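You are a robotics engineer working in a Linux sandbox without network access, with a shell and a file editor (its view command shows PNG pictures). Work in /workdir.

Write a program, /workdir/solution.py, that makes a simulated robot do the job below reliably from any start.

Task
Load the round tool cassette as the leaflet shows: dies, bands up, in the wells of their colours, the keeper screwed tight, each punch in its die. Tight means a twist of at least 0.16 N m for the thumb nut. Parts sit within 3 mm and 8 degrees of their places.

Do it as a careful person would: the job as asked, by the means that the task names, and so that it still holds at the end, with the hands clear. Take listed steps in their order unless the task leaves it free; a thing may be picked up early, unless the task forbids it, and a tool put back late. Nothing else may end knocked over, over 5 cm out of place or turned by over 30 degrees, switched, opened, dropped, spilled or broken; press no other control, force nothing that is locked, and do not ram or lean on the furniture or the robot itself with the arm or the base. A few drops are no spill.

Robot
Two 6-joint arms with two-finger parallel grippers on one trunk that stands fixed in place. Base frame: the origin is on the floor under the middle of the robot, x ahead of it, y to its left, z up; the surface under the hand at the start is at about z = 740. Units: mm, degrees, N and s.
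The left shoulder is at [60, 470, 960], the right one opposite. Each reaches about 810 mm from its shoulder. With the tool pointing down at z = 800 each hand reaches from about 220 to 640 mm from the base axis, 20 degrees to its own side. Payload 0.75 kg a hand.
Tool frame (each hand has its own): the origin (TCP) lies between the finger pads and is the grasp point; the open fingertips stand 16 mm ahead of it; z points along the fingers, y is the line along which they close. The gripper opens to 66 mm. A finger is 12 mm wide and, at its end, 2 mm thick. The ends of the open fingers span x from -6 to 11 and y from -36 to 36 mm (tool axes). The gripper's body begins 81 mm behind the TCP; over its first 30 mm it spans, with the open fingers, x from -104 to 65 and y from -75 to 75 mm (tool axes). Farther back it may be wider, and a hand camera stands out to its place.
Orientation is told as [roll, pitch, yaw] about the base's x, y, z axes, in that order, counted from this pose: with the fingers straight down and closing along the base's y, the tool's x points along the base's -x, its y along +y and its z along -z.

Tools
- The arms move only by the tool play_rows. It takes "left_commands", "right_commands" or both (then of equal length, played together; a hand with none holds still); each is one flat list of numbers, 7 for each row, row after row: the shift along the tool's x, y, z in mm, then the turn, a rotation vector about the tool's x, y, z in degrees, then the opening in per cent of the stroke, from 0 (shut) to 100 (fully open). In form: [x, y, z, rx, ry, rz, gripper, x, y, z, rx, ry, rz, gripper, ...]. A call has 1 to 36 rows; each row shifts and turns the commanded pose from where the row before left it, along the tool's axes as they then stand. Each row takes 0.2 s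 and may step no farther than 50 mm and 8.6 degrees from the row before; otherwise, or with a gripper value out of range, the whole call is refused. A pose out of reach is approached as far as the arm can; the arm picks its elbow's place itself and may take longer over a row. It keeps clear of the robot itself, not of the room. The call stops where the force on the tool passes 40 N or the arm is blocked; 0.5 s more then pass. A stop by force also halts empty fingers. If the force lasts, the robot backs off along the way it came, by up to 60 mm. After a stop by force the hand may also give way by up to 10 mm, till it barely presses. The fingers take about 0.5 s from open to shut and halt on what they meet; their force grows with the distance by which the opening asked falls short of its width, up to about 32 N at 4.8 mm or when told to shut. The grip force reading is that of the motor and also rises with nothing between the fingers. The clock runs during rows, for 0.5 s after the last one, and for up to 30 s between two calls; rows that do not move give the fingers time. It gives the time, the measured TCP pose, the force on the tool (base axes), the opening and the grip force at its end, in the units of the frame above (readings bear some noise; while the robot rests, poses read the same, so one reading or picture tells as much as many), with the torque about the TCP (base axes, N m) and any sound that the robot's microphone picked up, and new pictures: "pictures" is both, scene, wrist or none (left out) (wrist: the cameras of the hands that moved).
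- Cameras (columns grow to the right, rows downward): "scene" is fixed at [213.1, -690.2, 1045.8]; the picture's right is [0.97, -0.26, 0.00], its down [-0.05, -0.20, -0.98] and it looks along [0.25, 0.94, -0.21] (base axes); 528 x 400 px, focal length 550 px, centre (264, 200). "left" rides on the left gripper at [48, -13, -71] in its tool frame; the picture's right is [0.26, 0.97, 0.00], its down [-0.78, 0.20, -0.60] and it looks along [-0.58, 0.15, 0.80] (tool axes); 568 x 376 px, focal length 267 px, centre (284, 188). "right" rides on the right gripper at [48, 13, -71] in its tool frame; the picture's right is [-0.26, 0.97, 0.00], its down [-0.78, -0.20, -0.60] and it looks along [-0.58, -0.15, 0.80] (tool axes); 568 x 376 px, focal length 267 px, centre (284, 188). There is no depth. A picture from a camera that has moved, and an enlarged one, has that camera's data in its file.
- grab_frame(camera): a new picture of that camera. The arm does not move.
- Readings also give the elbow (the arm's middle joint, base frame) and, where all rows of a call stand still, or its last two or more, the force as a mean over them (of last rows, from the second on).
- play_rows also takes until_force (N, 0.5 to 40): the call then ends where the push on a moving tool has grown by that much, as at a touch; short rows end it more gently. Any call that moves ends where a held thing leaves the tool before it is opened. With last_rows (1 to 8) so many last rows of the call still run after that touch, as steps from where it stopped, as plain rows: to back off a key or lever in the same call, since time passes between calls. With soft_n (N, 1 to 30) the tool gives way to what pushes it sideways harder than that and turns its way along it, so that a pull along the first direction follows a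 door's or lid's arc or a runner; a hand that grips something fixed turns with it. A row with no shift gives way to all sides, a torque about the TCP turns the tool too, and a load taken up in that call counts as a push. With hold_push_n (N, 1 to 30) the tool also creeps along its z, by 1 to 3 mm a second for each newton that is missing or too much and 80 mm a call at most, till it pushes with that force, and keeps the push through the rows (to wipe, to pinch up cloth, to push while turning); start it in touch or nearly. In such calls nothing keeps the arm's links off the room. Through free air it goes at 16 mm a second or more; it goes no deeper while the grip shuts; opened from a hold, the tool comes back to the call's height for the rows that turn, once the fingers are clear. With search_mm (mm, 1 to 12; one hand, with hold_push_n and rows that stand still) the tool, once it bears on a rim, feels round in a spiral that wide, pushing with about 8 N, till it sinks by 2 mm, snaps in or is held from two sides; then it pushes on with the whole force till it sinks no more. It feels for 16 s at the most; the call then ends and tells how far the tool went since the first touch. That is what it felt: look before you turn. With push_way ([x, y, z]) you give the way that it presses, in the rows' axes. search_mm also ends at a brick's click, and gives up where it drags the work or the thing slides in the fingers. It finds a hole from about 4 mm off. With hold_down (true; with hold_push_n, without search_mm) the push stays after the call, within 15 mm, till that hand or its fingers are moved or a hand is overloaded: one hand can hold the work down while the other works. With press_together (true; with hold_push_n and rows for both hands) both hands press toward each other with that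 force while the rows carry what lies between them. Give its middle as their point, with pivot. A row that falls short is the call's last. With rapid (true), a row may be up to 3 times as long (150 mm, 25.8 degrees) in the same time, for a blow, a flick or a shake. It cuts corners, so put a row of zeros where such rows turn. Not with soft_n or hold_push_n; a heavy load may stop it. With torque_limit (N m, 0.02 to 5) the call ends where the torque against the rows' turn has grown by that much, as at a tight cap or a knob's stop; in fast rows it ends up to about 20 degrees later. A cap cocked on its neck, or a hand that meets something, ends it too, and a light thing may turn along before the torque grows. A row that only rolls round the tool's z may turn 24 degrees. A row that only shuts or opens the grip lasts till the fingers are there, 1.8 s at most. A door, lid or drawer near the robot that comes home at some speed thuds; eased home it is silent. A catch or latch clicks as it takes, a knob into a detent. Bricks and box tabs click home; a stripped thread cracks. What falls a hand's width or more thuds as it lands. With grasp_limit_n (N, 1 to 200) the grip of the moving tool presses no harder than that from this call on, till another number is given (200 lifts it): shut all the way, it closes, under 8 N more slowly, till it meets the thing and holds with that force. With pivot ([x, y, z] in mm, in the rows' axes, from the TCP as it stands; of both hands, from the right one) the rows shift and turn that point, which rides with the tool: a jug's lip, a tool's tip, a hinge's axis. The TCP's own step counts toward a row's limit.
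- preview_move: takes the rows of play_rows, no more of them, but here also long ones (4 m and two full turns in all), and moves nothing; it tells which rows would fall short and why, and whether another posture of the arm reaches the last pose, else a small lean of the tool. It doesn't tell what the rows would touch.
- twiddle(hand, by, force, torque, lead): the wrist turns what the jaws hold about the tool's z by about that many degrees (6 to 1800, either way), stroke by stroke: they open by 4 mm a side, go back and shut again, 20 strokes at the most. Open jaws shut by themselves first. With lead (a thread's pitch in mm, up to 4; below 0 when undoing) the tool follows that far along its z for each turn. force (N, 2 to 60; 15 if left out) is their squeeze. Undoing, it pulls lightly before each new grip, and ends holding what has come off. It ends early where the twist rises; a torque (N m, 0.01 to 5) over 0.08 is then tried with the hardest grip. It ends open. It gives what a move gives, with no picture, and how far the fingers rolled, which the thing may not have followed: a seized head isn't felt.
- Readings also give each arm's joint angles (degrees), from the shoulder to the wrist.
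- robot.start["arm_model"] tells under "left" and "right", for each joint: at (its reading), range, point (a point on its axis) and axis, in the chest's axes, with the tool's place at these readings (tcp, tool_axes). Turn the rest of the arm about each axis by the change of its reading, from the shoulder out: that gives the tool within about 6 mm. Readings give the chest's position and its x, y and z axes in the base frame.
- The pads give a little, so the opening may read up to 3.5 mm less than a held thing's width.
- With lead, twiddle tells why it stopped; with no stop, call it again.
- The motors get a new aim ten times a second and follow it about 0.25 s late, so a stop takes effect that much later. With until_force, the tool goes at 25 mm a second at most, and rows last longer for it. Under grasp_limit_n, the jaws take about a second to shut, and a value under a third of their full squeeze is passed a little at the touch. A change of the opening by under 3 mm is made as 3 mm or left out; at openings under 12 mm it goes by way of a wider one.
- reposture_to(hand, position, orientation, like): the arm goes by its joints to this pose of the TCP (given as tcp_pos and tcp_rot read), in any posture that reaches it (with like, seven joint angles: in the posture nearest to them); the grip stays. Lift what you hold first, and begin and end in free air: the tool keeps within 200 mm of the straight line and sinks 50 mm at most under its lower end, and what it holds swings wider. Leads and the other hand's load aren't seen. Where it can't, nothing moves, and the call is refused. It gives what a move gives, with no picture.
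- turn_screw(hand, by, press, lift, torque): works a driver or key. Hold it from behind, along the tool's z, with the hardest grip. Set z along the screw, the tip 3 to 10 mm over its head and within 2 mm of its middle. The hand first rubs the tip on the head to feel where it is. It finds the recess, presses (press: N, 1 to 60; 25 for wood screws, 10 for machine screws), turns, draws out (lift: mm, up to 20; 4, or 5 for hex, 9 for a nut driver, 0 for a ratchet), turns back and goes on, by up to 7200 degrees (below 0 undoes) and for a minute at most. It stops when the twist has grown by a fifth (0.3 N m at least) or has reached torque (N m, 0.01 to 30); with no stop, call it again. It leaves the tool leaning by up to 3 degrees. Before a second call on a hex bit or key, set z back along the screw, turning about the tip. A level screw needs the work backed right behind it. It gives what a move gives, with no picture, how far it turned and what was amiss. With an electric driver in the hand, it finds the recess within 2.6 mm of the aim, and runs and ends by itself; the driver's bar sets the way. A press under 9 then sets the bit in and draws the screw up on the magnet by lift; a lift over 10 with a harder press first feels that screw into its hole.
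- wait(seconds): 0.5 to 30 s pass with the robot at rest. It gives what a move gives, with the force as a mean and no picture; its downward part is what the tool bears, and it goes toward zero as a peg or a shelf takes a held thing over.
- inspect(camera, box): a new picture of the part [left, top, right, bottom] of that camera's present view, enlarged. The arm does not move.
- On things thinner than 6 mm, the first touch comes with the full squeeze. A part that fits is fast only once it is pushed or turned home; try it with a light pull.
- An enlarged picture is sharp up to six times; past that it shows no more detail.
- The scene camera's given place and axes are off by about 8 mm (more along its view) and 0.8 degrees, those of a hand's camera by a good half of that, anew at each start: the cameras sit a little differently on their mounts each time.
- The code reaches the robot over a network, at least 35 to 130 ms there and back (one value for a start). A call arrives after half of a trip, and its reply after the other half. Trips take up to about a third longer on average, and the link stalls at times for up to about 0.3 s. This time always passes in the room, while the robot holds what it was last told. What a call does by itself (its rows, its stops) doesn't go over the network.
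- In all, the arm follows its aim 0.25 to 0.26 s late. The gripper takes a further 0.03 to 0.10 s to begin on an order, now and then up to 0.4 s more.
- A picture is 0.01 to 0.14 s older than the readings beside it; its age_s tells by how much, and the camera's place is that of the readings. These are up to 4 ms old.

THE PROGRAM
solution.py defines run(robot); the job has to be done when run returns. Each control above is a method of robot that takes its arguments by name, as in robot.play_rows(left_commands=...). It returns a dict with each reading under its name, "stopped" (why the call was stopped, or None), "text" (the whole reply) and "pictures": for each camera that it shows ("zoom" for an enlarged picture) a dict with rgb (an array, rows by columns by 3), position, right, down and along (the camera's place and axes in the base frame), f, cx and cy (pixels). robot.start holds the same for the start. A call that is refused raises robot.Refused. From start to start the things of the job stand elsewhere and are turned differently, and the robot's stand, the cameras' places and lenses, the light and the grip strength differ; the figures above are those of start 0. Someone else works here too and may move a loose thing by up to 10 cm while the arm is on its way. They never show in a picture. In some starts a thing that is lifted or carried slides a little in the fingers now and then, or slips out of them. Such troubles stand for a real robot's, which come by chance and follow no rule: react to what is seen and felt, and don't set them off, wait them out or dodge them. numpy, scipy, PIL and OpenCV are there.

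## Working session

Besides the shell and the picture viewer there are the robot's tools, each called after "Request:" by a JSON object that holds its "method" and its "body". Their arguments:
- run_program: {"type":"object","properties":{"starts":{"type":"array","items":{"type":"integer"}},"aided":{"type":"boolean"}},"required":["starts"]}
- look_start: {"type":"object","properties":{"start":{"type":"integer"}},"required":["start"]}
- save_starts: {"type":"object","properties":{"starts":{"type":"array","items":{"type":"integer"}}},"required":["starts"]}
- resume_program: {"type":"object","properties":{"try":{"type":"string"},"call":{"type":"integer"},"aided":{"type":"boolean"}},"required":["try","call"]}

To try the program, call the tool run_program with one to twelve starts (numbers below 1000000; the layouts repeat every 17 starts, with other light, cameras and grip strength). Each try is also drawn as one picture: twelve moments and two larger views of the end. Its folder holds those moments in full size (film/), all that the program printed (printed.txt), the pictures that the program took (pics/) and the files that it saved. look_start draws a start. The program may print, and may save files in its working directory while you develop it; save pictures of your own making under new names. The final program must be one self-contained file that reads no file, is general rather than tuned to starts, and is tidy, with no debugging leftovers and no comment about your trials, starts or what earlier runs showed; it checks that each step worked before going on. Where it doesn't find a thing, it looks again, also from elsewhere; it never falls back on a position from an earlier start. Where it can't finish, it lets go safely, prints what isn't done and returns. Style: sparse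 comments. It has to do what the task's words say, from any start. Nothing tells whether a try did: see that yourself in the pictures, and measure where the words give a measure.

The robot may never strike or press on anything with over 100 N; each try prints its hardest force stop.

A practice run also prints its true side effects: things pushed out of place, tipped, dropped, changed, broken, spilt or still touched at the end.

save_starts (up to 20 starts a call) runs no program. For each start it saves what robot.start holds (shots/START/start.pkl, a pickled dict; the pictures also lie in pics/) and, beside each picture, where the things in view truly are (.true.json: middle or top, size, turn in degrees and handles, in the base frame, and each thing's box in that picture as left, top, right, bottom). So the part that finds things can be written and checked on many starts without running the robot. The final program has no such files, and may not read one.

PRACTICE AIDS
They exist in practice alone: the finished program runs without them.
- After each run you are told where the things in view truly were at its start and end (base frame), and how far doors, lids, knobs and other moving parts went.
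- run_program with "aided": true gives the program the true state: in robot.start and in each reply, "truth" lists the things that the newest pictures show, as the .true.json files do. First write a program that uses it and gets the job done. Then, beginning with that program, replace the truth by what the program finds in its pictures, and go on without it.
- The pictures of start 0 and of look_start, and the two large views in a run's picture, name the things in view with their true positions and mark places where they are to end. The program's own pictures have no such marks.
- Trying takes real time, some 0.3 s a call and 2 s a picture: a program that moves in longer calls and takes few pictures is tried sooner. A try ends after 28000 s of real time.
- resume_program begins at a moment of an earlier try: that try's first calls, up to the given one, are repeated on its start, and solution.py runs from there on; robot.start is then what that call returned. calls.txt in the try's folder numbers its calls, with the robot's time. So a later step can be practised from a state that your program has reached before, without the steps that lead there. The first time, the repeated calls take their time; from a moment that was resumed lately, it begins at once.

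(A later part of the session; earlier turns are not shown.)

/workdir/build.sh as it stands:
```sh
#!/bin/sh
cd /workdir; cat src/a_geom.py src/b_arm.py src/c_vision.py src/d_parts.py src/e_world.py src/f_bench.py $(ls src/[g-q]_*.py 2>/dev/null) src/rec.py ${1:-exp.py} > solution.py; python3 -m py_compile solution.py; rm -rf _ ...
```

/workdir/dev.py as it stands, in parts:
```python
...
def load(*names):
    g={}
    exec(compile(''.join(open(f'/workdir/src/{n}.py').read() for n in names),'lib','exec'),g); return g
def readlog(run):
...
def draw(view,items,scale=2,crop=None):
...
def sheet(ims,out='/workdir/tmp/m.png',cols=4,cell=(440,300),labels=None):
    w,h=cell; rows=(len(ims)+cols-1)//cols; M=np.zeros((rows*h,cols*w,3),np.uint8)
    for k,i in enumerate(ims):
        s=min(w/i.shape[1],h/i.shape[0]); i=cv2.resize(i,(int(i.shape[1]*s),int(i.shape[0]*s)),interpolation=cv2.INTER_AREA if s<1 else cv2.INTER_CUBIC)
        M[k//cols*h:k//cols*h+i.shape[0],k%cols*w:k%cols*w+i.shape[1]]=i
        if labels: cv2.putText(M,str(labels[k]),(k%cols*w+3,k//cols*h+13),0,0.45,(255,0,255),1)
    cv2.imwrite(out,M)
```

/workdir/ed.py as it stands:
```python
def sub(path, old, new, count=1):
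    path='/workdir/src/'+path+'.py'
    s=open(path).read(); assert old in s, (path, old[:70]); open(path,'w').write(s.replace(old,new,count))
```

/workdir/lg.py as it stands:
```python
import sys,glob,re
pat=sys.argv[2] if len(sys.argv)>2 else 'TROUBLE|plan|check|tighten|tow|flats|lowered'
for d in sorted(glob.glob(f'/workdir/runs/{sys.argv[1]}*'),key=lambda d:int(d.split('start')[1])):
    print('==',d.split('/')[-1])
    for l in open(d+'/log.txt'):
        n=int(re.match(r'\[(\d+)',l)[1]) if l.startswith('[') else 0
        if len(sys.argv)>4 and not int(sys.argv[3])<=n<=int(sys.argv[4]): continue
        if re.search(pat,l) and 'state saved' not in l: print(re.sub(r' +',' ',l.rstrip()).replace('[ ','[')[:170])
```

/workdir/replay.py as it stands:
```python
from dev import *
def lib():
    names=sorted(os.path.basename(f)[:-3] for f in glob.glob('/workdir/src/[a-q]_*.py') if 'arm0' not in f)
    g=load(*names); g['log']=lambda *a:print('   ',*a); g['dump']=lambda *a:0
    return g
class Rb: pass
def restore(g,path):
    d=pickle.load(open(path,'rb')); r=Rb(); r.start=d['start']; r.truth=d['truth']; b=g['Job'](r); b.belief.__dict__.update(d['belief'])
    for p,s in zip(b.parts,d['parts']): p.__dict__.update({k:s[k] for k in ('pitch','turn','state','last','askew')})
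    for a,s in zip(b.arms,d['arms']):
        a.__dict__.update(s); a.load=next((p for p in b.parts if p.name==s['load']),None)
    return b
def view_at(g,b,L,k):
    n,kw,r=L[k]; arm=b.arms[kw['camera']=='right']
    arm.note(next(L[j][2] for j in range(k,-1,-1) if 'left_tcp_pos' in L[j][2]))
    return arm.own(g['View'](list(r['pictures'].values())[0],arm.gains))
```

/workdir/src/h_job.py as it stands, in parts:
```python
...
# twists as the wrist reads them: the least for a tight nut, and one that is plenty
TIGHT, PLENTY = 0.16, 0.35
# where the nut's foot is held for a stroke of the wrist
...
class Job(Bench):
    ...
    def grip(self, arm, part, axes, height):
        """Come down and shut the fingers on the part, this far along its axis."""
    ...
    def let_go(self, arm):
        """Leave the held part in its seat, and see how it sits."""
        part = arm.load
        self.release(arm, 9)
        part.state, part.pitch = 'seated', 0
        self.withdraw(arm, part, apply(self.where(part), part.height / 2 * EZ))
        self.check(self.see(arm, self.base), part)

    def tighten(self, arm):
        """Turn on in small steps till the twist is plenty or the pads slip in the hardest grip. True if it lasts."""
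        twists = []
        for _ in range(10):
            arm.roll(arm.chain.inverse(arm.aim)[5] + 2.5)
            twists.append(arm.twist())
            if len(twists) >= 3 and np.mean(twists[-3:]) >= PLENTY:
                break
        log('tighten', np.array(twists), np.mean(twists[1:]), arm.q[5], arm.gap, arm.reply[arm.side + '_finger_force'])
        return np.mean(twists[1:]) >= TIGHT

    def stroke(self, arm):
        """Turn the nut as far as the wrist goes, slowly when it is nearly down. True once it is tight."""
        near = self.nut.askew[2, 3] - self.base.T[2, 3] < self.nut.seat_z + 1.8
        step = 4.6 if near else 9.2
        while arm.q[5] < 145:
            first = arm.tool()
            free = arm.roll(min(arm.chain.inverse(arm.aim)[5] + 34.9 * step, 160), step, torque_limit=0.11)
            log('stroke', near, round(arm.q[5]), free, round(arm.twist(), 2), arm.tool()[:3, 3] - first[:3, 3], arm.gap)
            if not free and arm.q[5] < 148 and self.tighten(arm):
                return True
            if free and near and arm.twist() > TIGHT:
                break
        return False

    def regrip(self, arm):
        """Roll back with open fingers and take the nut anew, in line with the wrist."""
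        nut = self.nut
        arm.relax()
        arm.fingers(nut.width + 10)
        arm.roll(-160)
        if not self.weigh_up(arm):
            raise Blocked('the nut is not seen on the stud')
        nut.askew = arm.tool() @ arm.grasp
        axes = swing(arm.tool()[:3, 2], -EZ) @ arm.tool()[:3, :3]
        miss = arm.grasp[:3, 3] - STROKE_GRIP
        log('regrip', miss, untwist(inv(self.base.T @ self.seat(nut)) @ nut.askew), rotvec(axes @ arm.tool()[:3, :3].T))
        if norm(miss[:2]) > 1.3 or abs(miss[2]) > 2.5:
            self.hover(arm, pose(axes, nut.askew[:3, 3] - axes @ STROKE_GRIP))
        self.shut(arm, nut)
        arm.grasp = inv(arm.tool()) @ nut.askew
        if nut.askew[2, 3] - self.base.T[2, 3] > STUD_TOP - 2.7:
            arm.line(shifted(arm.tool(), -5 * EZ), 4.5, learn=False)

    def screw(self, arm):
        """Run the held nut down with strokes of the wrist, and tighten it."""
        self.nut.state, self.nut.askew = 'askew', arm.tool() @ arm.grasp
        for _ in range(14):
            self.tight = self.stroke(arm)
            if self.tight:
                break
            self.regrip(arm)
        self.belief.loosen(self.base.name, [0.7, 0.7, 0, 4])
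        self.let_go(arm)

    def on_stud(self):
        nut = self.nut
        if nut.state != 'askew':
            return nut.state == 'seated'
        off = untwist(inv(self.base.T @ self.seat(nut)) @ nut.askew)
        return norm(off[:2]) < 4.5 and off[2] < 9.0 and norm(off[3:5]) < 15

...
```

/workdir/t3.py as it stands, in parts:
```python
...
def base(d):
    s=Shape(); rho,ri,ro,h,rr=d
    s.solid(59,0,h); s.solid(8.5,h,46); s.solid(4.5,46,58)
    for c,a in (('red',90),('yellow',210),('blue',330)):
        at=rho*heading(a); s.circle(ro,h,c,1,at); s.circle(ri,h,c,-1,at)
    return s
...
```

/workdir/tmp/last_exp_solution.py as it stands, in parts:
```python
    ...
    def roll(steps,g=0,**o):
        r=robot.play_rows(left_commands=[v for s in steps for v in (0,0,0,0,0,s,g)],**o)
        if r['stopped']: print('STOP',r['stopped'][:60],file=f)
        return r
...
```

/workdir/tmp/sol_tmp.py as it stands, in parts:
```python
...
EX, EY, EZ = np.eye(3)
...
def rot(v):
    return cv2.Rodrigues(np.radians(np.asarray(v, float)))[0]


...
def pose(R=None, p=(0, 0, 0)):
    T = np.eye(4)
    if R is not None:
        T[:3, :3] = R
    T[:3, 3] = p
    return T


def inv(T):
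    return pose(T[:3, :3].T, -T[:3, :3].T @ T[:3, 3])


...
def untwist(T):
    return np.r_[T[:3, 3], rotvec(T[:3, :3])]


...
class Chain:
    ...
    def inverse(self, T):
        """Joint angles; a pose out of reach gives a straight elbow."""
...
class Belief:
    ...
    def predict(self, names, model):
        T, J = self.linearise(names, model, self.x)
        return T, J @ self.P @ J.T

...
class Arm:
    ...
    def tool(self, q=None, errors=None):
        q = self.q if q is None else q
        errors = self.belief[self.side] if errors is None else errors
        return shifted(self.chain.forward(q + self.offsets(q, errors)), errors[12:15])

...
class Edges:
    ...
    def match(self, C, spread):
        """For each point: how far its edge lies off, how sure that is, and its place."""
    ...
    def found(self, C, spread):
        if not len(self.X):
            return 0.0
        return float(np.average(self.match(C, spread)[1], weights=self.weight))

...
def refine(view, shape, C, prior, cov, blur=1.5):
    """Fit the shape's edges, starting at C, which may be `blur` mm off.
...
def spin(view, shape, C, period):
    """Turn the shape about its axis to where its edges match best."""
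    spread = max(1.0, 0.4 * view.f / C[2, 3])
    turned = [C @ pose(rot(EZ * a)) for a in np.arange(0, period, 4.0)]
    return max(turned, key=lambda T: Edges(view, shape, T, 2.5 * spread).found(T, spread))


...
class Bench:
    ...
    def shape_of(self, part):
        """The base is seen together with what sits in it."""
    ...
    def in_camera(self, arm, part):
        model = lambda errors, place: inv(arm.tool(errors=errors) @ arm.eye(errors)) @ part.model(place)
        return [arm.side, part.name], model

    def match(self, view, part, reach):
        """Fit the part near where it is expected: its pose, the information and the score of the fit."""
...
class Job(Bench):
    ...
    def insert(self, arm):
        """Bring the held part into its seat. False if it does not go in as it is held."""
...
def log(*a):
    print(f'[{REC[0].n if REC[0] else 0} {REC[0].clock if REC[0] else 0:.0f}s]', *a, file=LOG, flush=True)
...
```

```bash
cd /workdir && cat > /tmp/e1.py <<'E'
import sys; sys.path.insert(0,'/workdir')
from ed import sub
sub('c_vision','''def spin(view, shape, C, period):
    """Turn the shape about its axis to where its edges match best."""
    spread = max(1.0, 0.4 * view.f / C[2, 3])
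    turned = [C @ pose(rot(EZ * a)) for a in np.arange(0, period, 4.0)]''','''def spin(view, shape, C, span):
    """Turn the shape about its axis, within this span, to where its edges match best."""
    spread = max(1.0, 0.4 * view.f / C[2, 3])
    turned = [C @ pose(rot(EZ * a)) for a in np.linspace(-span / 2, span / 2, 1 + 2 * math.ceil(span / 7))]''')
sub('f_bench','''        if part.period and not part.pitch and part.kind != 'punch' and cov[5, 5] > 25 ** 2:
            C = spin(view, shape, C, part.period)
            C, info, score = refine(view, shape, C, C, freedom, 0.8)
            self.belief.x[self.belief.slots[part.name][3]] += untwist(inv(prior) @ C)[5]
        return C, info, score''','''        if not part.period or part.pitch or part.kind == 'punch':
            return C, info, score
        doubt = math.sqrt(cov[5, 5])
        T = spin(view, shape, C, min(part.period, 30 + 5 * doubt))
        turned = refine(view, shape, T, T, freedom, 0.8)
        if doubt > 25:
            self.belief.x[self.belief.slots[part.name][3]] += untwist(inv(prior) @ turned[0])[5]
        return turned if doubt > 25 or turned[2] > score + 0.01 else (C, info, score)''')
E
python3 /tmp/e1.py; cat > t30.py <<'E'
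from replay import *
import time
g=lib(); L=readlog('020_start14')
b=restore(g,'runs/020_start14/state_256.pkl')
ims=[]
for k in (256,287):
    if k==287: b=restore(g,'runs/020_start14/state_284.pkl')
    v=view_at(g,b,L,k)
    names,model=b.in_camera(v.arm,b.base)
    for loosen in (0,8):
        b.belief.loosen('base',[0,0,0,loosen])
        prior,cov=b.belief.predict(names,model)
        t=time.time(); C,info,score=b.match(v,b.base,6); print(k,loosen,g['untwist'](g['inv'](prior)@C),score,time.time()-t)
    sh=b.shape_of(b.base)
    print([ (a,round(g['Edges'](v,sh,prior@g['pose'](g['rot'](g['EZ']*a)),8).found(prior@g['pose'](g['rot'](g['EZ']*a)),max(1,0.4*v.f/C[2,3])),2)) for a in range(-16,17,2)])
    ims.append(draw(v,[(sh,C)],1.5,20))
sheet(ims,cols=2,cell=(800,700))
E
python3 t30.py
```

```text
256 0 [ 0.    0.02 -0.06  0.17  0.06 -8.8 ] 0.7214016854881857 0.29662656784057617
256 8 [ 0.    0.02 -0.06  0.17  0.06 -8.8 ] 0.7227449279168225 0.3142397403717041
[(-16, 0.62), (-14, 0.63), (-12, 0.67), (-10, 0.73), (-8, 0.74), (-6, 0.66), (-4, 0.64), (-2, 0.63), (0, 0.65), (2, 0.64), (4, 0.61), (6, 0.61), (8, 0.61), (10, 0.6), (12, 0.6), (14, 0.61), (16, 0.62)]
287 0 [ 0.23  0.32 -0.3   0.08 -0.29 -8.81] 0.787242843106787 0.2434689998626709
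287 8 [ 0.23  0.32 -0.3   0.08 -0.28 -8.81] 0.7872280811136371 0.30293798446655273
[(-16, 0.68), (-14, 0.71), (-12, 0.73), (-10, 0.76), (-8, 0.79), (-6, 0.76), (-4, 0.76), (-2, 0.74), (0, 0.75), (2, 0.72), (4, 0.72), (6, 0.68), (8, 0.68), (10, 0.67), (12, 0.66), (14, 0.66), (16, 0.66)]
```

```bash
cd /workdir && cat > /tmp/e2.py <<'E'
import sys; sys.path.insert(0,'/workdir')
from ed import sub
sub('f_bench','turned[2] > score + 0.01','turned[2] > score + 0.02')
sub('h_job','TIGHT, PLENTY = 0.16, 0.35','TIGHT, PLENTY = 0.16, 0.31')
s=open('/workdir/src/h_job.py').read()
a=s.index('    def tighten(self, arm):'); b=s.index('    def regrip(self, arm):')
s=s[:a]+'''    def tighten(self, arm):
        """Turn on in small steps till the twist is plenty or the pads slip in the hardest grip. Gives the twist."""
        twists = []
        for _ in range(9):
            arm.roll(arm.chain.inverse(arm.aim)[5] + 2.5)
            twists.append(arm.twist())
            if len(twists) >= 3 and np.mean(twists[-3:]) >= PLENTY:
                log('tighten', np.array(twists), 'plenty', arm.q[5], arm.gap, arm.reply[arm.side + '_finger_force'])
                return np.mean(twists[-3:])
        log('tighten', np.array(twists), np.mean(twists[1:]), arm.q[5], arm.gap, arm.reply[arm.side + '_finger_force'])
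        return np.mean(twists[1:])

    def stroke(self, arm):
        """Turn the nut as far as the wrist goes, slowly when it is nearly down. Gives the twist if it is tight."""
        near = self.nut.askew[2, 3] - self.base.T[2, 3] < self.nut.seat_z + 1.8
        step = 4.6 if near else 9.2
        while arm.q[5] < 145:
            free = arm.roll(min(arm.chain.inverse(arm.aim)[5] + 34.9 * step, 160), step, torque_limit=0.11)
            log('stroke', near, round(arm.q[5]), free, round(arm.twist(), 2), untwist(inv(self.nut.askew) @ arm.tool() @ arm.grasp)[:3], arm.gap)
            if arm.q[5] < 148 and (not free or (near and arm.twist() > TIGHT)):
                twist = self.tighten(arm)
                if twist >= TIGHT:
                    return twist
        return 0.0

'''+s[b:]
a=s.index('    def screw(self, arm):'); b=s.index('    def on_stud(self):')
s=s[:a]+'''    def screw(self, arm):
        """Run the held nut down with strokes of the wrist. If the pads slip in tightening, do that twice."""
        self.nut.state, self.nut.askew = 'askew', arm.tool() @ arm.grasp
        before = 0.0
        for _ in range(14):
            twist = self.stroke(arm)
            self.tight = twist >= PLENTY or min(twist, before) >= TIGHT
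            if self.tight:
                print(f'The wrist reads a twist of {twist:.2f} N m at the nut.')
                break
            before = twist
            self.regrip(arm)
        self.belief.loosen(self.base.name, [4, 4, 0, 6])
        self.let_go(arm)

'''+s[b:]
s=s.replace('twist = self.tighten(arm)\n                if twist >= TIGHT:\n                    return twist','felt = self.tighten(arm)\n                if felt >= TIGHT:\n                    return felt')
s=s.replace('twist = self.stroke(arm)','felt = self.stroke(arm)').replace('self.tight = twist >= PLENTY or min(twist, before)','self.tight = felt >= PLENTY or min(felt, before)').replace('{twist:.2f}','{felt:.2f}').replace('before = twist\n','before = felt\n')
open('/workdir/src/h_job.py','w').write(s)
E
python3 /tmp/e2.py && ./build.sh && grep -n "felt" src/h_job.py
```

```text
242:                felt = self.tighten(arm)
243:                if felt >= TIGHT:
244:                    return felt
271:            felt = self.stroke(arm)
272:            self.tight = felt >= PLENTY or min(felt, before) >= TIGHT
274:                print(f'The wrist reads a twist of {felt:.2f} N m at the nut.')
276:            before = felt
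```

Request:
{"method": "run_program", "body": {"starts": [1,5,9,0,4,6,7,8], "aided": true}}

```text
start 1: the program ran to its end; ended at 521 s after 329 calls; force stops 0; side effects: none; picture: runs/024_start1/film.png
truly, at the start (base frame, mm): cassette base middle [362.0, 151.0, 769.0], turned -62.0 degrees; red upsetting die middle [466.0, 304.0, 753.0], turned -140.0 degrees; red upsetting punch middle [452.0, -100.0, 771.0], turned 144.0 degrees; yellow hexagon die middle [441.0, -35.0, 753.0], turned 95.0 degrees; yellow hexagon punch middle [535.0, 178.0, 771.0], turned -87.0 degrees; blue piercing die middle [370.0, 398.0, 753.0], turned 166.0 degrees; blue piercing punch middle [529.0, 111.0, 771.0], turned 139.0 degrees; keeper disc middle [318.0, -23.0, 748.0], turned -80.0 degrees; thumb nut middle [302.0, -129.0, 748.0], turned -54.0 degrees; punch stand middle [510.0, -35.0, 752.0], turned -90.0 degrees; carbide segment middle [345.0, -287.0, 754.0], turned 110.0 degrees; carbide segment middle [410.0, -287.0, 754.0], turned -110.0 degrees; leaflet middle [695.0, 188.0, 873.0], turned -92.0 degrees; carbide segment middle [475.0, -287.0, 754.0], turned 40.0 degrees; carbide segment middle [345.0, -345.0, 754.0], turned -10.0 degrees; carbide segment middle [410.0, -345.0, 754.0], turned 10.0 degrees
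truly, at the end (base frame, mm): cassette base middle [359.0, 154.0, 769.0], turned -63.0 degrees; red upsetting die middle [388.0, 168.0, 759.0], turned -126.0 degrees; red upsetting punch middle [388.0, 168.0, 787.0], turned -143.0 degrees; yellow hexagon die middle [331.0, 171.0, 759.0], turned 145.0 degrees; yellow hexagon punch middle [331.0, 172.0, 787.0], turned -95.0 degrees; blue piercing die middle [357.0, 121.0, 759.0], turned 114.0 degrees; blue piercing punch middle [357.0, 121.0, 787.0], turned 122.0 degrees; keeper disc middle [359.0, 154.0, 780.0], turned -63.0 degrees; thumb nut middle [359.0, 154.0, 797.0], turned -25.0 degrees; carbide segment middle [345.0, -345.0, 754.0], turned -10.0 degrees; flanged casing middle [415.0, -470.0, 757.0], turned -90.0 degrees; carbide segment middle [345.0, -287.0, 754.0], turned 110.0 degrees; carbide segment middle [410.0, -345.0, 754.0], turned 10.0 degrees; carbide segment middle [410.0, -287.0, 754.0], turned -110.0 degrees; clamp ring middle [415.0, -595.0, 748.0], turned -70.0 degrees; carbide segment middle [475.0, -345.0, 754.0], turned 175.0 degrees
the keeper is not where it was
The wrist reads a twist of 0.31 N m at the nut.
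The cassette is loaded.

start 5: the program ran to its end; ended at 558 s after 388 calls; force stops 0; side effects: none; picture: runs/024_start5/film.png
truly, at the start (base frame, mm): cassette base middle [490.0, 58.0, 769.0], turned -91.0 degrees; red upsetting die middle [403.0, 274.0, 753.0], turned -59.0 degrees; red upsetting punch middle [535.0, -35.0, 771.0], turned 68.0 degrees; yellow hexagon die middle [547.0, 220.0, 753.0], turned 98.0 degrees; yellow hexagon punch middle [635.0, -66.0, 749.0], turned 135.0 degrees; blue piercing die middle [321.0, 139.0, 753.0], turned -144.0 degrees; blue piercing punch middle [527.0, 151.0, 771.0], turned -65.0 degrees; keeper disc middle [366.0, -212.0, 748.0], turned 141.0 degrees; thumb nut middle [333.0, 24.0, 748.0], turned 5.0 degrees; punch stand middle [601.0, -167.0, 752.0], turned -75.0 degrees; carbide segment middle [395.0, -387.0, 754.0], turned 110.0 degrees; carbide segment middle [460.0, -387.0, 754.0], turned -110.0 degrees; carbide segment middle [525.0, -387.0, 754.0], turned 40.0 degrees; carbide segment middle [395.0, -445.0, 754.0], turned -10.0 degrees
truly, at the end (base frame, mm): cassette base middle [468.0, 78.0, 769.0], turned -92.0 degrees; red upsetting die middle [501.0, 77.0, 759.0], turned 6.0 degrees; red upsetting punch middle [501.0, 77.0, 787.0], turned 83.0 degrees; yellow hexagon die middle [452.0, 107.0, 759.0], turned 118.0 degrees; yellow hexagon punch middle [453.0, 107.0, 787.0], turned 178.0 degrees; blue piercing die middle [450.0, 50.0, 759.0], turned -162.0 degrees; blue piercing punch middle [450.0, 50.0, 787.0], turned -112.0 degrees; keeper disc middle [467.0, 78.0, 780.0], turned 148.0 degrees; thumb nut middle [468.0, 78.0, 797.0], turned 1.0 degrees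; carbide segment middle [395.0, -445.0, 754.0], turned -10.0 degrees; carbide segment middle [395.0, -387.0, 754.0], turned 110.0 degrees; carbide segment middle [460.0, -445.0, 754.0], turned 10.0 degrees; carbide segment middle [460.0, -387.0, 754.0], turned -110.0 degrees; flanged casing middle [465.0, -570.0, 757.0], turned -90.0 degrees; carbide segment middle [525.0, -445.0, 754.0], turned 175.0 degrees; carbide segment middle [525.0, -387.0, 754.0], turned 40.0 degrees
the nut is not where it was
The wrist reads a twist of 0.33 N m at the nut.
The cassette is loaded.

start 9: the program ran to its end; ended at 590 s after 380 calls; force stops 0; side effects: none; picture: runs/024_start9/film.png
truly, at the start (base frame, mm): cassette base middle [350.0, -37.0, 769.0], turned 36.0 degrees; red upsetting die middle [511.0, 141.0, 753.0], turned 86.0 degrees; red upsetting punch middle [572.0, -12.0, 771.0], turned -166.0 degrees; yellow hexagon die middle [576.0, 137.0, 753.0], turned 60.0 degrees; yellow hexagon punch middle [450.0, 149.0, 771.0], turned 113.0 degrees; blue piercing die middle [516.0, 10.0, 753.0], turned 107.0 degrees; blue piercing punch middle [459.0, 47.0, 771.0], turned 166.0 degrees; keeper disc middle [311.0, -214.0, 748.0], turned -103.0 degrees; thumb nut middle [511.0, -345.0, 748.0], turned 149.0 degrees; punch stand middle [510.0, -185.0, 752.0], turned -90.0 degrees
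truly, at the end (base frame, mm): cassette base middle [348.0, -40.0, 769.0], turned 32.0 degrees; red upsetting punch middle [331.0, -12.0, 787.0], turned -108.0 degrees; yellow hexagon die middle [333.0, -69.0, 759.0], turned 2.0 degrees; yellow hexagon punch middle [333.0, -69.0, 787.0], turned 62.0 degrees; blue piercing die middle [381.0, -39.0, 759.0], turned 141.0 degrees; blue piercing punch middle [382.0, -39.0, 787.0], turned -176.0 degrees; keeper disc middle [348.0, -40.0, 780.0], turned -88.0 degrees; thumb nut middle [348.0, -40.0, 797.0], turned 141.0 degrees; carbide segment middle [345.0, -437.0, 754.0], turned 110.0 degrees; carbide segment middle [345.0, -495.0, 754.0], turned -10.0 degrees; carbide segment middle [410.0, -437.0, 754.0], turned -110.0 degrees; carbide segment middle [410.0, -495.0, 754.0], turned 10.0 degrees; carbide segment middle [475.0, -437.0, 754.0], turned 40.0 degrees; carbide segment middle [475.0, -495.0, 754.0], turned 175.0 degrees; flanged casing middle [415.0, -620.0, 757.0], turned -90.0 degrees
no hand can bring the nut to its place
no hand can bring the nut to its place
no hand can bring the nut to its place
The wrist reads a twist of 0.35 N m at the nut.
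The cassette is loaded.

start 0: the program ran to its end; ended at 488 s after 316 calls; force stops 0; side effects: none; picture: runs/024_start0/film.png
truly, at the start (base frame, mm): cassette base middle [383.0, 162.0, 769.0], turned -79.0 degrees; red upsetting die middle [601.0, 350.0, 753.0], turned -82.0 degrees; red upsetting punch middle [398.0, 34.0, 771.0], turned -154.0 degrees; yellow hexagon die middle [434.0, 295.0, 753.0], turned 125.0 degrees; yellow hexagon punch middle [566.0, 153.0, 771.0], turned -117.0 degrees; blue piercing die middle [502.0, 150.0, 753.0], turned -172.0 degrees; blue piercing punch middle [492.0, -163.0, 771.0], turned 17.0 degrees; keeper disc middle [351.0, -77.0, 748.0], turned -176.0 degrees; thumb nut middle [580.0, -153.0, 748.0], turned 156.0 degrees; punch stand middle [510.0, -35.0, 752.0], turned -90.0 degrees; carbide segment middle [345.0, -287.0, 754.0], turned 110.0 degrees; carbide segment middle [410.0, -287.0, 754.0], turned -110.0 degrees; carbide segment middle [475.0, -287.0, 754.0], turned 40.0 degrees; carbide segment middle [345.0, -345.0, 754.0], turned -10.0 degrees; carbide segment middle [410.0, -345.0, 754.0], turned 10.0 degrees; carbide segment middle [475.0, -345.0, 754.0], turned 175.0 degrees
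truly, at the end (base frame, mm): cassette base middle [383.0, 162.0, 769.0], turned -79.0 degrees; red upsetting die middle [415.0, 168.0, 759.0], turned 31.0 degrees; red upsetting punch middle [415.0, 169.0, 787.0], turned -121.0 degrees; yellow hexagon die middle [361.0, 187.0, 759.0], turned 131.0 degrees; yellow hexagon punch middle [361.0, 187.0, 787.0], turned -109.0 degrees; blue piercing die middle [372.0, 132.0, 759.0], turned 147.0 degrees; blue piercing punch middle [373.0, 132.0, 787.0], turned 77.0 degrees; keeper disc middle [383.0, 162.0, 780.0], turned 161.0 degrees; thumb nut middle [383.0, 162.0, 797.0], turned 116.0 degrees; carbide segment middle [345.0, -345.0, 754.0], turned -10.0 degrees; flanged casing middle [415.0, -470.0, 757.0], turned -90.0 degrees; carbide segment middle [345.0, -287.0, 754.0], turned 110.0 degrees; carbide segment middle [410.0, -345.0, 754.0], turned 10.0 degrees; clamp ring middle [415.0, -595.0, 748.0], turned -70.0 degrees; carbide segment middle [475.0, -345.0, 754.0], turned 175.0 degrees; carbide segment middle [475.0, -287.0, 754.0], turned 40.0 degrees
The wrist reads a twist of 0.34 N m at the nut.
The cassette is loaded.

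start 4: the program ran to its end; ended at 489 s after 338 calls; force stops 0; side effects: none; picture: runs/024_start4/film.png
truly, at the start (base frame, mm): cassette base middle [401.0, 104.0, 769.0], turned -89.0 degrees; red upsetting die middle [529.0, 75.0, 753.0], turned -174.0 degrees; red upsetting punch middle [448.0, -17.0, 771.0], turned 141.0 degrees; yellow hexagon die middle [283.0, 75.0, 753.0], turned 157.0 degrees; yellow hexagon punch middle [518.0, -137.0, 771.0], turned 41.0 degrees; blue piercing die middle [479.0, 358.0, 753.0], turned 135.0 degrees; blue piercing punch middle [548.0, 246.0, 771.0], turned 57.0 degrees; keeper disc middle [356.0, -49.0, 748.0], turned 87.0 degrees; thumb nut middle [334.0, 247.0, 748.0], turned 169.0 degrees; carbide segment middle [345.0, -287.0, 754.0], turned 110.0 degrees; punch stand middle [510.0, -35.0, 752.0], turned -90.0 degrees; carbide segment middle [410.0, -287.0, 754.0], turned -110.0 degrees; carbide segment middle [345.0, -345.0, 754.0], turned -10.0 degrees; carbide segment middle [475.0, -287.0, 754.0], turned 40.0 degrees; leaflet middle [729.0, 129.0, 873.0], turned -87.0 degrees; carbide segment middle [410.0, -345.0, 754.0], turned 10.0 degrees
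truly, at the end (base frame, mm): cassette base middle [400.0, 105.0, 769.0], turned -92.0 degrees; red upsetting die middle [433.0, 104.0, 759.0], turned -138.0 degrees; red upsetting punch middle [433.0, 104.0, 787.0], turned 160.0 degrees; yellow hexagon die middle [384.0, 134.0, 759.0], turned 177.0 degrees; yellow hexagon punch middle [384.0, 134.0, 787.0], turned 57.0 degrees; blue piercing die middle [383.0, 77.0, 759.0], turned 66.0 degrees; blue piercing punch middle [383.0, 76.0, 787.0], turned 104.0 degrees; keeper disc middle [400.0, 105.0, 780.0], turned 148.0 degrees; thumb nut middle [400.0, 105.0, 797.0], turned 160.0 degrees; carbide segment middle [345.0, -345.0, 754.0], turned -10.0 degrees; flanged casing middle [415.0, -470.0, 757.0], turned -90.0 degrees; carbide segment middle [345.0, -287.0, 754.0], turned 110.0 degrees; carbide segment middle [410.0, -345.0, 754.0], turned 10.0 degrees; carbide segment middle [410.0, -287.0, 754.0], turned -110.0 degrees; clamp ring middle [415.0, -595.0, 748.0], turned -70.0 degrees; carbide segment middle [475.0, -345.0, 754.0], turned 175.0 degrees
left hand: stopped in row 4 (left hand): the held thing left the tool; the commanded pose is now the measured one
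The wrist reads a twist of 0.35 N m at the nut.
The cassette is loaded.

start 6: the program ran to its end; ended at 428 s after 291 calls; force stops 0; side effects: none; picture: runs/024_start6/film.png
truly, at the start (base frame, mm): cassette base middle [475.0, 77.0, 769.0], turned -89.0 degrees; red upsetting die middle [576.0, 152.0, 753.0], turned -85.0 degrees; red upsetting punch middle [553.0, 214.0, 771.0], turned -132.0 degrees; yellow hexagon die middle [293.0, 303.0, 753.0], turned -5.0 degrees; yellow hexagon punch middle [405.0, 181.0, 771.0], turned -20.0 degrees; blue piercing die middle [576.0, 73.0, 753.0], turned -169.0 degrees; blue piercing punch middle [446.0, -205.0, 771.0], turned 115.0 degrees; keeper disc middle [405.0, -76.0, 748.0], turned -89.0 degrees; thumb nut middle [320.0, 15.0, 748.0], turned 143.0 degrees; carbide segment middle [395.0, -337.0, 754.0], turned 110.0 degrees; punch stand middle [560.0, -85.0, 752.0], turned -90.0 degrees; carbide segment middle [460.0, -337.0, 754.0], turned -110.0 degrees; carbide segment middle [395.0, -395.0, 754.0], turned -10.0 degrees; carbide segment middle [525.0, -337.0, 754.0], turned 40.0 degrees; carbide segment middle [460.0, -395.0, 754.0], turned 10.0 degrees; carbide segment middle [525.0, -395.0, 754.0], turned 175.0 degrees
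truly, at the end (base frame, mm): cassette base middle [470.0, 81.0, 769.0], turned -92.0 degrees; red upsetting die middle [503.0, 79.0, 759.0], turned -55.0 degrees; red upsetting punch middle [503.0, 79.0, 787.0], turned -111.0 degrees; yellow hexagon die middle [455.0, 110.0, 759.0], turned -2.0 degrees; yellow hexagon punch middle [455.0, 110.0, 787.0], turned -62.0 degrees; blue piercing die middle [453.0, 53.0, 759.0], turned -123.0 degrees; blue piercing punch middle [453.0, 53.0, 787.0], turned 180.0 degrees; keeper disc middle [470.0, 81.0, 780.0], turned -92.0 degrees; thumb nut middle [470.0, 81.0, 797.0], turned 172.0 degrees; carbide segment middle [395.0, -395.0, 754.0], turned -10.0 degrees; carbide segment middle [395.0, -337.0, 754.0], turned 110.0 degrees; carbide segment middle [460.0, -395.0, 754.0], turned 10.0 degrees; flanged casing middle [465.0, -520.0, 757.0], turned -90.0 degrees; carbide segment middle [460.0, -337.0, 754.0], turned -110.0 degrees; carbide segment middle [525.0, -395.0, 754.0], turned 175.0 degrees; carbide segment middle [525.0, -337.0, 754.0], turned 40.0 degrees
The wrist reads a twist of 0.32 N m at the nut.
The cassette is loaded.

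start 7: the program ran to its end; ended at 458 s after 319 calls; force stops 0; side effects: none; picture: runs/024_start7/film.png
truly, at the start (base frame, mm): cassette base middle [378.0, 126.0, 769.0], turned -100.0 degrees; red upsetting die middle [318.0, 356.0, 753.0], turned -41.0 degrees; red upsetting punch middle [530.0, 166.0, 771.0], turned 178.0 degrees; yellow hexagon die middle [396.0, 297.0, 753.0], turned -2.0 degrees; yellow hexagon punch middle [531.0, 113.0, 771.0], turned -125.0 degrees; blue piercing die middle [503.0, 328.0, 753.0], turned -164.0 degrees; blue piercing punch middle [257.0, -130.0, 771.0], turned -76.0 degrees; keeper disc middle [392.0, -38.0, 748.0], turned -1.0 degrees; thumb nut middle [286.0, -7.0, 748.0], turned -115.0 degrees; punch stand middle [510.0, -35.0, 752.0], turned -90.0 degrees; carbide segment middle [345.0, -287.0, 754.0], turned 110.0 degrees; carbide segment middle [410.0, -287.0, 754.0], turned -110.0 degrees; carbide segment middle [475.0, -287.0, 754.0], turned 40.0 degrees; carbide segment middle [345.0, -345.0, 754.0], turned -10.0 degrees; carbide segment middle [410.0, -345.0, 754.0], turned 10.0 degrees; carbide segment middle [475.0, -345.0, 754.0], turned 175.0 degrees
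truly, at the end (base frame, mm): cassette base middle [377.0, 126.0, 769.0], turned -101.0 degrees; red upsetting die middle [410.0, 120.0, 759.0], turned -55.0 degrees; red upsetting punch middle [410.0, 120.0, 787.0], turned -164.0 degrees; yellow hexagon die middle [366.0, 157.0, 759.0], turned -10.0 degrees; yellow hexagon punch middle [366.0, 157.0, 787.0], turned -130.0 degrees; blue piercing die middle [355.0, 101.0, 759.0], turned 147.0 degrees; blue piercing punch middle [355.0, 101.0, 787.0], turned -131.0 degrees; keeper disc middle [377.0, 126.0, 780.0], turned 19.0 degrees; thumb nut middle [377.0, 126.0, 797.0], turned -99.0 degrees; carbide segment middle [345.0, -345.0, 754.0], turned -10.0 degrees; flanged casing middle [415.0, -470.0, 757.0], turned -90.0 degrees; carbide segment middle [410.0, -345.0, 754.0], turned 10.0 degrees; carbide segment middle [345.0, -287.0, 754.0], turned 110.0 degrees; carbide segment middle [410.0, -287.0, 754.0], turned -110.0 degrees; clamp ring middle [415.0, -595.0, 748.0], turned -70.0 degrees; carbide segment middle [475.0, -345.0, 754.0], turned 175.0 degrees
The wrist reads a twist of 0.33 N m at the nut.
The wrist reads a twist of 0.35 N m at the nut.
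The cassette is loaded.

start 8: the program ran to its end; ended at 717 s after 479 calls; force stops 0; side effects: none; picture: runs/024_start8/film.png
truly, at the start (base frame, mm): cassette base middle [383.0, 29.0, 769.0], turned 94.0 degrees; red upsetting die middle [511.0, 175.0, 753.0], turned -127.0 degrees; red upsetting punch middle [423.0, 154.0, 771.0], turned 45.0 degrees; yellow hexagon die middle [519.0, 271.0, 753.0], turned 125.0 degrees; yellow hexagon punch middle [587.0, -174.0, 771.0], turned -79.0 degrees; blue piercing die middle [349.0, 282.0, 753.0], turned 101.0 degrees; blue piercing punch middle [595.0, -216.0, 771.0], turned -73.0 degrees; keeper disc middle [353.0, -139.0, 748.0], turned -177.0 degrees; thumb nut middle [257.0, -57.0, 748.0], turned -54.0 degrees; carbide segment middle [345.0, -337.0, 754.0], turned 110.0 degrees; carbide segment middle [410.0, -337.0, 754.0], turned -110.0 degrees; punch stand middle [510.0, -85.0, 752.0], turned -90.0 degrees; carbide segment middle [345.0, -395.0, 754.0], turned -10.0 degrees; carbide segment middle [475.0, -337.0, 754.0], turned 40.0 degrees; leaflet middle [709.0, 95.0, 873.0], turned -79.0 degrees
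truly, at the end (base frame, mm): cassette base middle [384.0, 30.0, 769.0], turned 94.0 degrees; red upsetting die middle [351.0, 28.0, 759.0], turned -82.0 degrees; red upsetting punch middle [351.0, 28.0, 787.0], turned 61.0 degrees; yellow hexagon die middle [402.0, 2.0, 759.0], turned 125.0 degrees; yellow hexagon punch middle [402.0, 2.0, 787.0], turned -55.0 degrees; blue piercing die middle [399.0, 59.0, 759.0], turned 43.0 degrees; blue piercing punch middle [399.0, 59.0, 787.0], turned -115.0 degrees; keeper disc middle [384.0, 30.0, 780.0], turned -147.0 degrees; thumb nut middle [384.0, 30.0, 797.0], turned -41.0 degrees; carbide segment middle [345.0, -395.0, 754.0], turned -10.0 degrees; carbide segment middle [345.0, -337.0, 754.0], turned 110.0 degrees; carbide segment middle [410.0, -395.0, 754.0], turned 10.0 degrees; carbide segment middle [410.0, -337.0, 754.0], turned -110.0 degrees; flanged casing middle [415.0, -520.0, 757.0], turned -90.0 degrees; carbide segment middle [475.0, -395.0, 754.0], turned 175.0 degrees; carbide segment middle [475.0, -337.0, 754.0], turned 40.0 degrees
left hand: stopped in row 5 (left hand): the held thing left the tool; the commanded pose is now the measured one
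The wrist reads a twist of 0.31 N m at the nut.
right hand: stopped in row 5 (right hand): the held thing left the tool; the commanded pose is now the measured one
the blue punch is not seen where it was left
The cassette is loaded.
```

```bash
cd /workdir; python3 lg.py 024 'tighten|TROUBLE'; python3 lg.py 024_start9 'nut|TROUBLE|whole' | head -50
```

```text
== 024_start0
[243 389s] tighten [0.31 0.28 0.41] plenty -81.79166430236936 28.9 32.0
== 024_start1
[109 126s] TROUBLE the keeper is not where it was
[238 396s] tighten [0.22 0.26 0.31 0.3 0.33] plenty -81.09092381015063 29.0 33.1
== 024_start4
[140 153s] TROUBLE left hand: stopped in row 4 (left hand): the held thing left the tool; the commanded pose is now the measured one
[251 374s] tighten [0.25 0.29 0.29 0.33 0.3 0.3 0.44] plenty -69.3625560581657 28.8 33.1
== 024_start5
[179 213s] TROUBLE the nut is not where it was
[271 399s] tighten [0.17 0.22 0.3 0.29 0.29 0.41] plenty -93.01578996554865 29.0 32.7
== 024_start6
[212 329s] tighten [0.24 0.28 0.29 0.23 0.3 0.34 0.32] plenty -75.8256057224783 29.0 33.2
== 024_start7
[210 319s] tighten [0.18 0.19 0.26 0.26 0.23 0.2 0.31 0.22 0.12] 0.22563279433467356 -66.2404542587008 29.1 32.9
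[224 333s] tighten [0.18 0.24 0.23 0.25 0.26 0.27 0.3 0.41] plenty -140.43327608480462 29.1 32.7
[239 353s] tighten [0.22 0.25 0.42 0.37] plenty 13.35771261664908 29.1 33.1
== 024_start8
[113 137s] TROUBLE left hand: stopped in row 5 (left hand): the held thing left the tool; the commanded pose is now the measured one
[294 454s] tighten [0.15 0.25 0.28 0.23 0.34 0.26 0.24 0.27 0.25] 0.2628097491258774 -69.6268575799328 29.1 28.4
[308 469s] tighten [0.24 0.17 0.32 0.26 0.26 0.36 0.32] plenty -144.30334315453888 29.1 27.6
[416 615s] TROUBLE right hand: stopped in row 5 (right hand): the held thing left the tool; the commanded pose is now the measured one
[429 634s] TROUBLE the blue punch is not seen where it was left
== 024_start9
[164 193s] TROUBLE no hand can bring the nut to its place
[166 201s] TROUBLE no hand can bring the nut to its place
[167 206s] TROUBLE no hand can bring the nut to its place
[268 433s] tighten [0.17 0.17 0.2 0.21 0.3 0.28 0.27 0.33 0.32] 0.2598874618921001 -72.13062063174439 29.0 32.9
[281 447s] tighten [0.18 0.35 0.4 0.3 ] plenty -151.106112299375 29.0 33.1
== 024_start9
[8 9s] whole 0.76 True
[9 9s] whole 0.93 True
[10 9s] whole 1.0 True
[11 9s] whole 1.0 True
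[12 9s] whole 0.59 True
[13 9s] whole 0.87 True
[14 9s] whole 0.6 True
[15 9s] confirm nut [(0.09, 0), (0.42, 90), (0.37, 90)] [502.64 158.1 740. 252. ]
[15 9s] whole 1.0 True
[16 9s] confirm nut [(0.18, 0), (0.24, 90), (0.23, 90), (0.15, 180)] [341.18 -12.41 740. 0. ]
[16 9s] whole 1.0 True
[17 9s] whole 1.0 True
[18 9s] whole 0.19 True
[19 9s] whole 0.79 True
[20 9s] whole 1.0 True
[23 17s] whole 0.66 True
[24 17s] whole 1.0 True
[25 17s] whole 1.0 True
[26 17s] confirm nut [(0.23, 0), (0.07, 90), (0.2, 90), (0.39, 180)] [515.21 137.82 740. 0. ]
[26 17s] whole 0.69 True
[27 17s] whole 0.92 True
[28 17s] whole 1.0 True
[31 23s] whole 0.63 True
[32 23s] whole 1.0 True
[33 23s] confirm nut [(0.52, 90), (0.64, 90)] [580.06 -38.55 740. 36. ]
[33 23s] whole 0.78 True
[33 23s] fit nut 90 0.64 miss [2.15 -1.91 0.12 1.81 -0.07 -0.02] surprise 0.5
[37 32s] whole 1.0 True
[38 32s] whole 1.0 True
[44 36s] whole 0.41 True
[48 36s] whole 0.55 True
[51 41s] whole 0.62 True
[52 41s] whole 1.0 True
[63 60s] whole 1.0 True
[64 60s] whole 0.9 True
[65 60s] whole 0.84 True
[73 72s] whole 0.91 True
[73 72s] TRUTH nut [511.0, -345.0, 748.0] 149.0 0 | believed loose 90 [586.19 -33.81 755.08] 38
[164 193s] TROUBLE no hand can bring the nut to its place
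[166 201s] TRUTH nut [511.0, -345.0, 748.0] 149.0 0 | believed loose 90 [585.43 -28.42 755.04] 37
[166 201s] TROUBLE no hand can bring the nut to its place
[167 206s] TRUTH nut [511.0, -345.0, 748.0] 149.0 0 | believed loose 90 [585.43 -28.42 755.04] 37
[167 206s] TROUBLE no hand can bring the nut to its place
[168 210s] TRUTH nut [511.0, -345.0, 748.0] 149.0 0 | believed lost 90 [0. 0. 8.] 0
[187 238s] confirm nut [(0.81, 0), (0.45, 90), (0.46, 90)] [509.95 -344.24 740. 0. ]
[187 238s] whole 1.0 True
[187 238s] fit nut 0 0.81 miss [2.1 -3.8 -4.01 -0.02 -0.09 -3.35] surprise 1.2
[187 238s] TRUTH nut [511.0, -345.0, 748.0] 149.0 0 | believed loose 0 [508.83 -341.72 748.33] 2
[187 238s] plan nut right cost 0.1 lean 0 yaw 62 open 52.0 rest None
```

```bash
cd /workdir && python3 lg.py 024_start7 'nut|stroke|regrip|tighten|fit base' 150 270 | tail -45
```

```text
== 024_start7
[151 194s] stroke False 160 True -0.01 [-0.42 0.27 -2.21] 29.1
[155 200s] held nut 0.78 [0.33 -0.64 0.57 -0.14 -0.31 -0.05] gap 40.1
[155 200s] regrip [-1.59 0.37 -0.5 ] [-0.07 -0.11 6.39 0.17 0.64 161.7 ] [0.59 0.19 0. ]
[165 219s] stroke False 159 True 0.08 [-0.24 0.27 -1.4 ] 29.1
[169 225s] held nut 0.8 [-0.49 -0.59 -0.18 -0.31 0.18 0. ] gap 40.1
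[169 225s] regrip [-0.65 -0.42 0.37] [-0.15 -0.15 5.31 0.06 0.49 161.63] [0.24 -0.09 -0. ]
[171 237s] stroke False 159 True 0.12 [0.35 0.09 -1.01] 28.9
[175 242s] held nut 0.78 [0.01 -0.64 -0.36 -0.1 -0.1 -0.01] gap 40.0
[175 242s] regrip [-1.37 -0.12 1.03] [-0.09 -0.26 4.05 0.05 0.48 161.33] [0.36 0.12 0. ]
[180 257s] stroke False 158 True 0.09 [-0.09 -0.08 -1.3 ] 29.1
[184 263s] held nut 0.79 [0.33 -1.27 -0.08 -0.33 -0.04 0. ] gap 40.1
[184 263s] regrip [-1.19 -0.19 -0.39] [-0.36 -0.22 3.22 0.12 0.45 161.58] [0.35 0.03 -0. ]
[186 277s] stroke False 159 True 0.01 [0.33 -0.4 -1.01] 29.1
[190 282s] held nut 0.79 [0.24 -1.05 -0.23 -0.14 -0.01 -0.02] gap 40.1
[190 282s] regrip [-2.11 0.02 -0.02] [-0.46 0.25 2.24 -0.07 0.37 161.71] [0.55 0.14 -0. ]
[195 295s] stroke False 159 True 0.11 [0.18 -0.19 -0.99] 28.9
[199 301s] held nut 0.77 [0.11 0.24 -0.61 0.38 -0.03 -0.02] gap 40.0
[199 301s] regrip [-0.09 0.06 0.84] [-0.89 0.26 0.97 0.17 0.53 161.45] [-0.03 -0.02 0. ]
[201 310s] stroke True -87 False -0.22 [0.32 -0.51 -0.3 ] 29.1
[210 319s] tighten [0.18 0.19 0.26 0.26 0.23 0.2 0.31 0.22 0.12] 0.22563279433467356 -66.2404542587008 29.1 32.9
[214 322s] held nut 0.7 [0.1 -0.58 0.12 -0.25 -0.09 0.01] gap 40.0
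[214 322s] regrip [-0.43 0.2 1.08] [-0.72 0.43 0.62 0.36 0.16 161.6 ] [0.1 -0.14 -0. ]
[216 325s] stroke True -157 False -0.21 [0.03 -0.12 0.1 ] 28.9
[224 333s] tighten [0.18 0.24 0.23 0.25 0.26 0.27 0.3 0.41] plenty -140.43327608480462 29.1 32.7
[228 337s] fit base 0 0.79 miss [-0.52 0.39 -0.27 -0.42 0.39 1.01] surprise 2.4
[228 337s] check nut 0.83 [-0.2 -0.36 1.92 0.61 0. 6.34]
[228 337s] judge nut [-0.2 -0.36 1.92 0.61 0. 6.34] False
[228 337s] TRUTH nut [377.0, 126.0, 797.0] -94.0 0 | believed askew 0 [374.85 124.53 799.19] 26
[230 343s] check nut 0.84 [-0.12 0.04 -2.18 -0.93 0.06 0.02]
[230 343s] judge nut [-0.32 -0.31 -0.27 -0.32 0.01 6.36] True
[232 345s] fit base 0 0.76 miss [-0.05 -0.02 0.21 0.02 -0.09 -0.25] surprise 0.8
[235 349s] stroke True 6 False -0.23 [-0.15 0.26 0.01] 29.1
[239 353s] tighten [0.22 0.25 0.42 0.37] plenty 13.35771261664908 29.1 33.1
[243 357s] fit base 0 0.76 miss [-0.15 0.09 -0.29 -0.05 -0.05 0.18] surprise 0.5
[243 357s] check nut 0.83 [0.05 0.04 0.06 -0.15 -0.59 1.33]
[243 357s] judge nut [0.05 0.04 0.06 -0.15 -0.59 1.33] True
[243 357s] TRUTH nut [377.0, 126.0, 797.0] -99.0 0 | believed seated 0 [374.79 124.78 797.28] 19
[255 371s] fit base 0 0.78 miss [0.85 0.29 0.4 0.36 -0.44 -0.16] surprise 2.4
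[258 373s] fit base 0 0.77 miss [0.33 0.35 -0.02 0.85 -0.54 -0.18] surprise 3.7
[266 382s] fit base 0 0.74 miss [-0.28 0.04 -0.33 -0.2 -0.03 -0.25] surprise 1.9
```

```bash
cd /workdir && cat > t31.py <<'E'
from dev import *
import re
for run in sorted(glob.glob(f'runs/{sys.argv[1]}*')):
    name=os.path.basename(run); L=readlog(name) if 0 else None
    out=[]
    with open(run+'/log.pkl','rb') as f:
        while True:
            try: out.append(pickle.load(f))
            except Exception: break
    ks=[int(l[1:].split()[0]) for l in open(run+'/log.txt') if 'tighten' in l]
    if not ks: continue
    print('==',name); q=None; last=None
    for k in range(ks[0]-16,ks[-1]+6):
        n,kw,r=out[k]
        side='left' if 'left_commands' in kw else 'right' if 'right_commands' in kw else None
        if side: q=r[side+'_joint angles'][-1]; gap=r[side+'_finger_gap']
        if k in ks or 'torque_limit' in kw: print('   ',k,'q',q,'tighten' if k in ks else 'roll')
        if n in('inspect','grab_frame') and r.get('truth'):
            t={x['name']:x for x in r['truth']}
            if 'thumb nut' in t: print('   ',k,'q',q,'nut',t['thumb nut']['yaw'],'base',t['cassette base']['yaw'],'keeper',t.get('keeper disc',{}).get('yaw'))
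E
python3 t31.py 024
```

```text
== 024_start0
    228 q 159.8 nut 150.0 base -79.0 keeper 161.0
    233 q -0.1 roll
    234 q -159.3 roll
    238 q 160.1 nut -169.0 base -79.0 keeper 161.0
    240 q 86.4 roll
    243 q 81.7 tighten
    247 q 80.2 nut 116.0 base -79.0 keeper 161.0
== 024_start1
    224 q 160.0 nut 13.0 base -62.0 keeper -62.0
    226 q 0.5 roll
    227 q -159.3 roll
    231 q 159.9 nut 53.0 base -62.0 keeper -62.0
    233 q 91.3 roll
    238 q 81.0 tighten
    242 q 80.7 nut -25.0 base -63.0 keeper -63.0
== 024_start4
    238 q -160.1 roll
    242 q 159.6 nut -113.0 base -90.0 keeper 149.0
    244 q 84.1 roll
    251 q 69.2 tighten
    255 q 67.8 nut 160.0 base -92.0 keeper 148.0
== 024_start5
    256 q 160.1 nut 25.0 base -91.0 keeper 149.0
    258 q 0.6 roll
    259 q -159.1 roll
    263 q 159.8 nut 66.0 base -91.0 keeper 149.0
    265 q 105.6 roll
    271 q 93.0 tighten
    275 q 91.4 nut 1.0 base -92.0 keeper 148.0
== 024_start6
    197 q 159.8 nut -153.0 base -91.0 keeper -91.0
    199 q -159.2 roll
    203 q 159.9 nut -112.0 base -92.0 keeper -92.0
    205 q 91.1 roll
    212 q 75.8 tighten
    216 q 74.6 nut 172.0 base -92.0 keeper -92.0
== 024_start7
    195 q -158.6 roll
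    199 q 160.9 nut -8.0 base -100.0 keeper 20.0
    201 q 87.0 roll
    210 q 66.2 tighten
    214 q 160.8 nut -89.0 base -100.0 keeper 20.0
    216 q 157.3 roll
    224 q 140.3 tighten
    228 q 138.6 nut -94.0 base -100.0 keeper 20.0
    230 q -2.0 nut -94.0 base -100.0 keeper 20.0
    232 q -3.7 nut -94.0 base -100.0 keeper 20.0
    235 q -6.1 roll
    239 q -13.4 tighten
    243 q -14.9 nut -99.0 base -101.0 keeper 19.0
== 024_start8
    278 q 0.2 roll
    279 q -159.5 roll
    283 q 160.2 nut 39.0 base 94.0 keeper -147.0
    285 q 89.9 roll
    294 q 69.6 tighten
    298 q 160.6 nut -39.0 base 94.0 keeper -147.0
    301 q 159.4 roll
    308 q 144.2 tighten
    312 q 142.9 nut -41.0 base 94.0 keeper -147.0
== 024_start9
    252 q 0.0 roll
    253 q 159.3 roll
    257 q -159.9 nut -131.0 base 34.0 keeper -85.0
    259 q -92.4 roll
    268 q -72.1 tighten
    272 q -160.6 nut 145.0 base 34.0 keeper -86.0
    277 q -158.3 roll
    281 q -151.2 tighten
    285 q -150.2 nut 140.0 base 32.0 keeper -87.0
```

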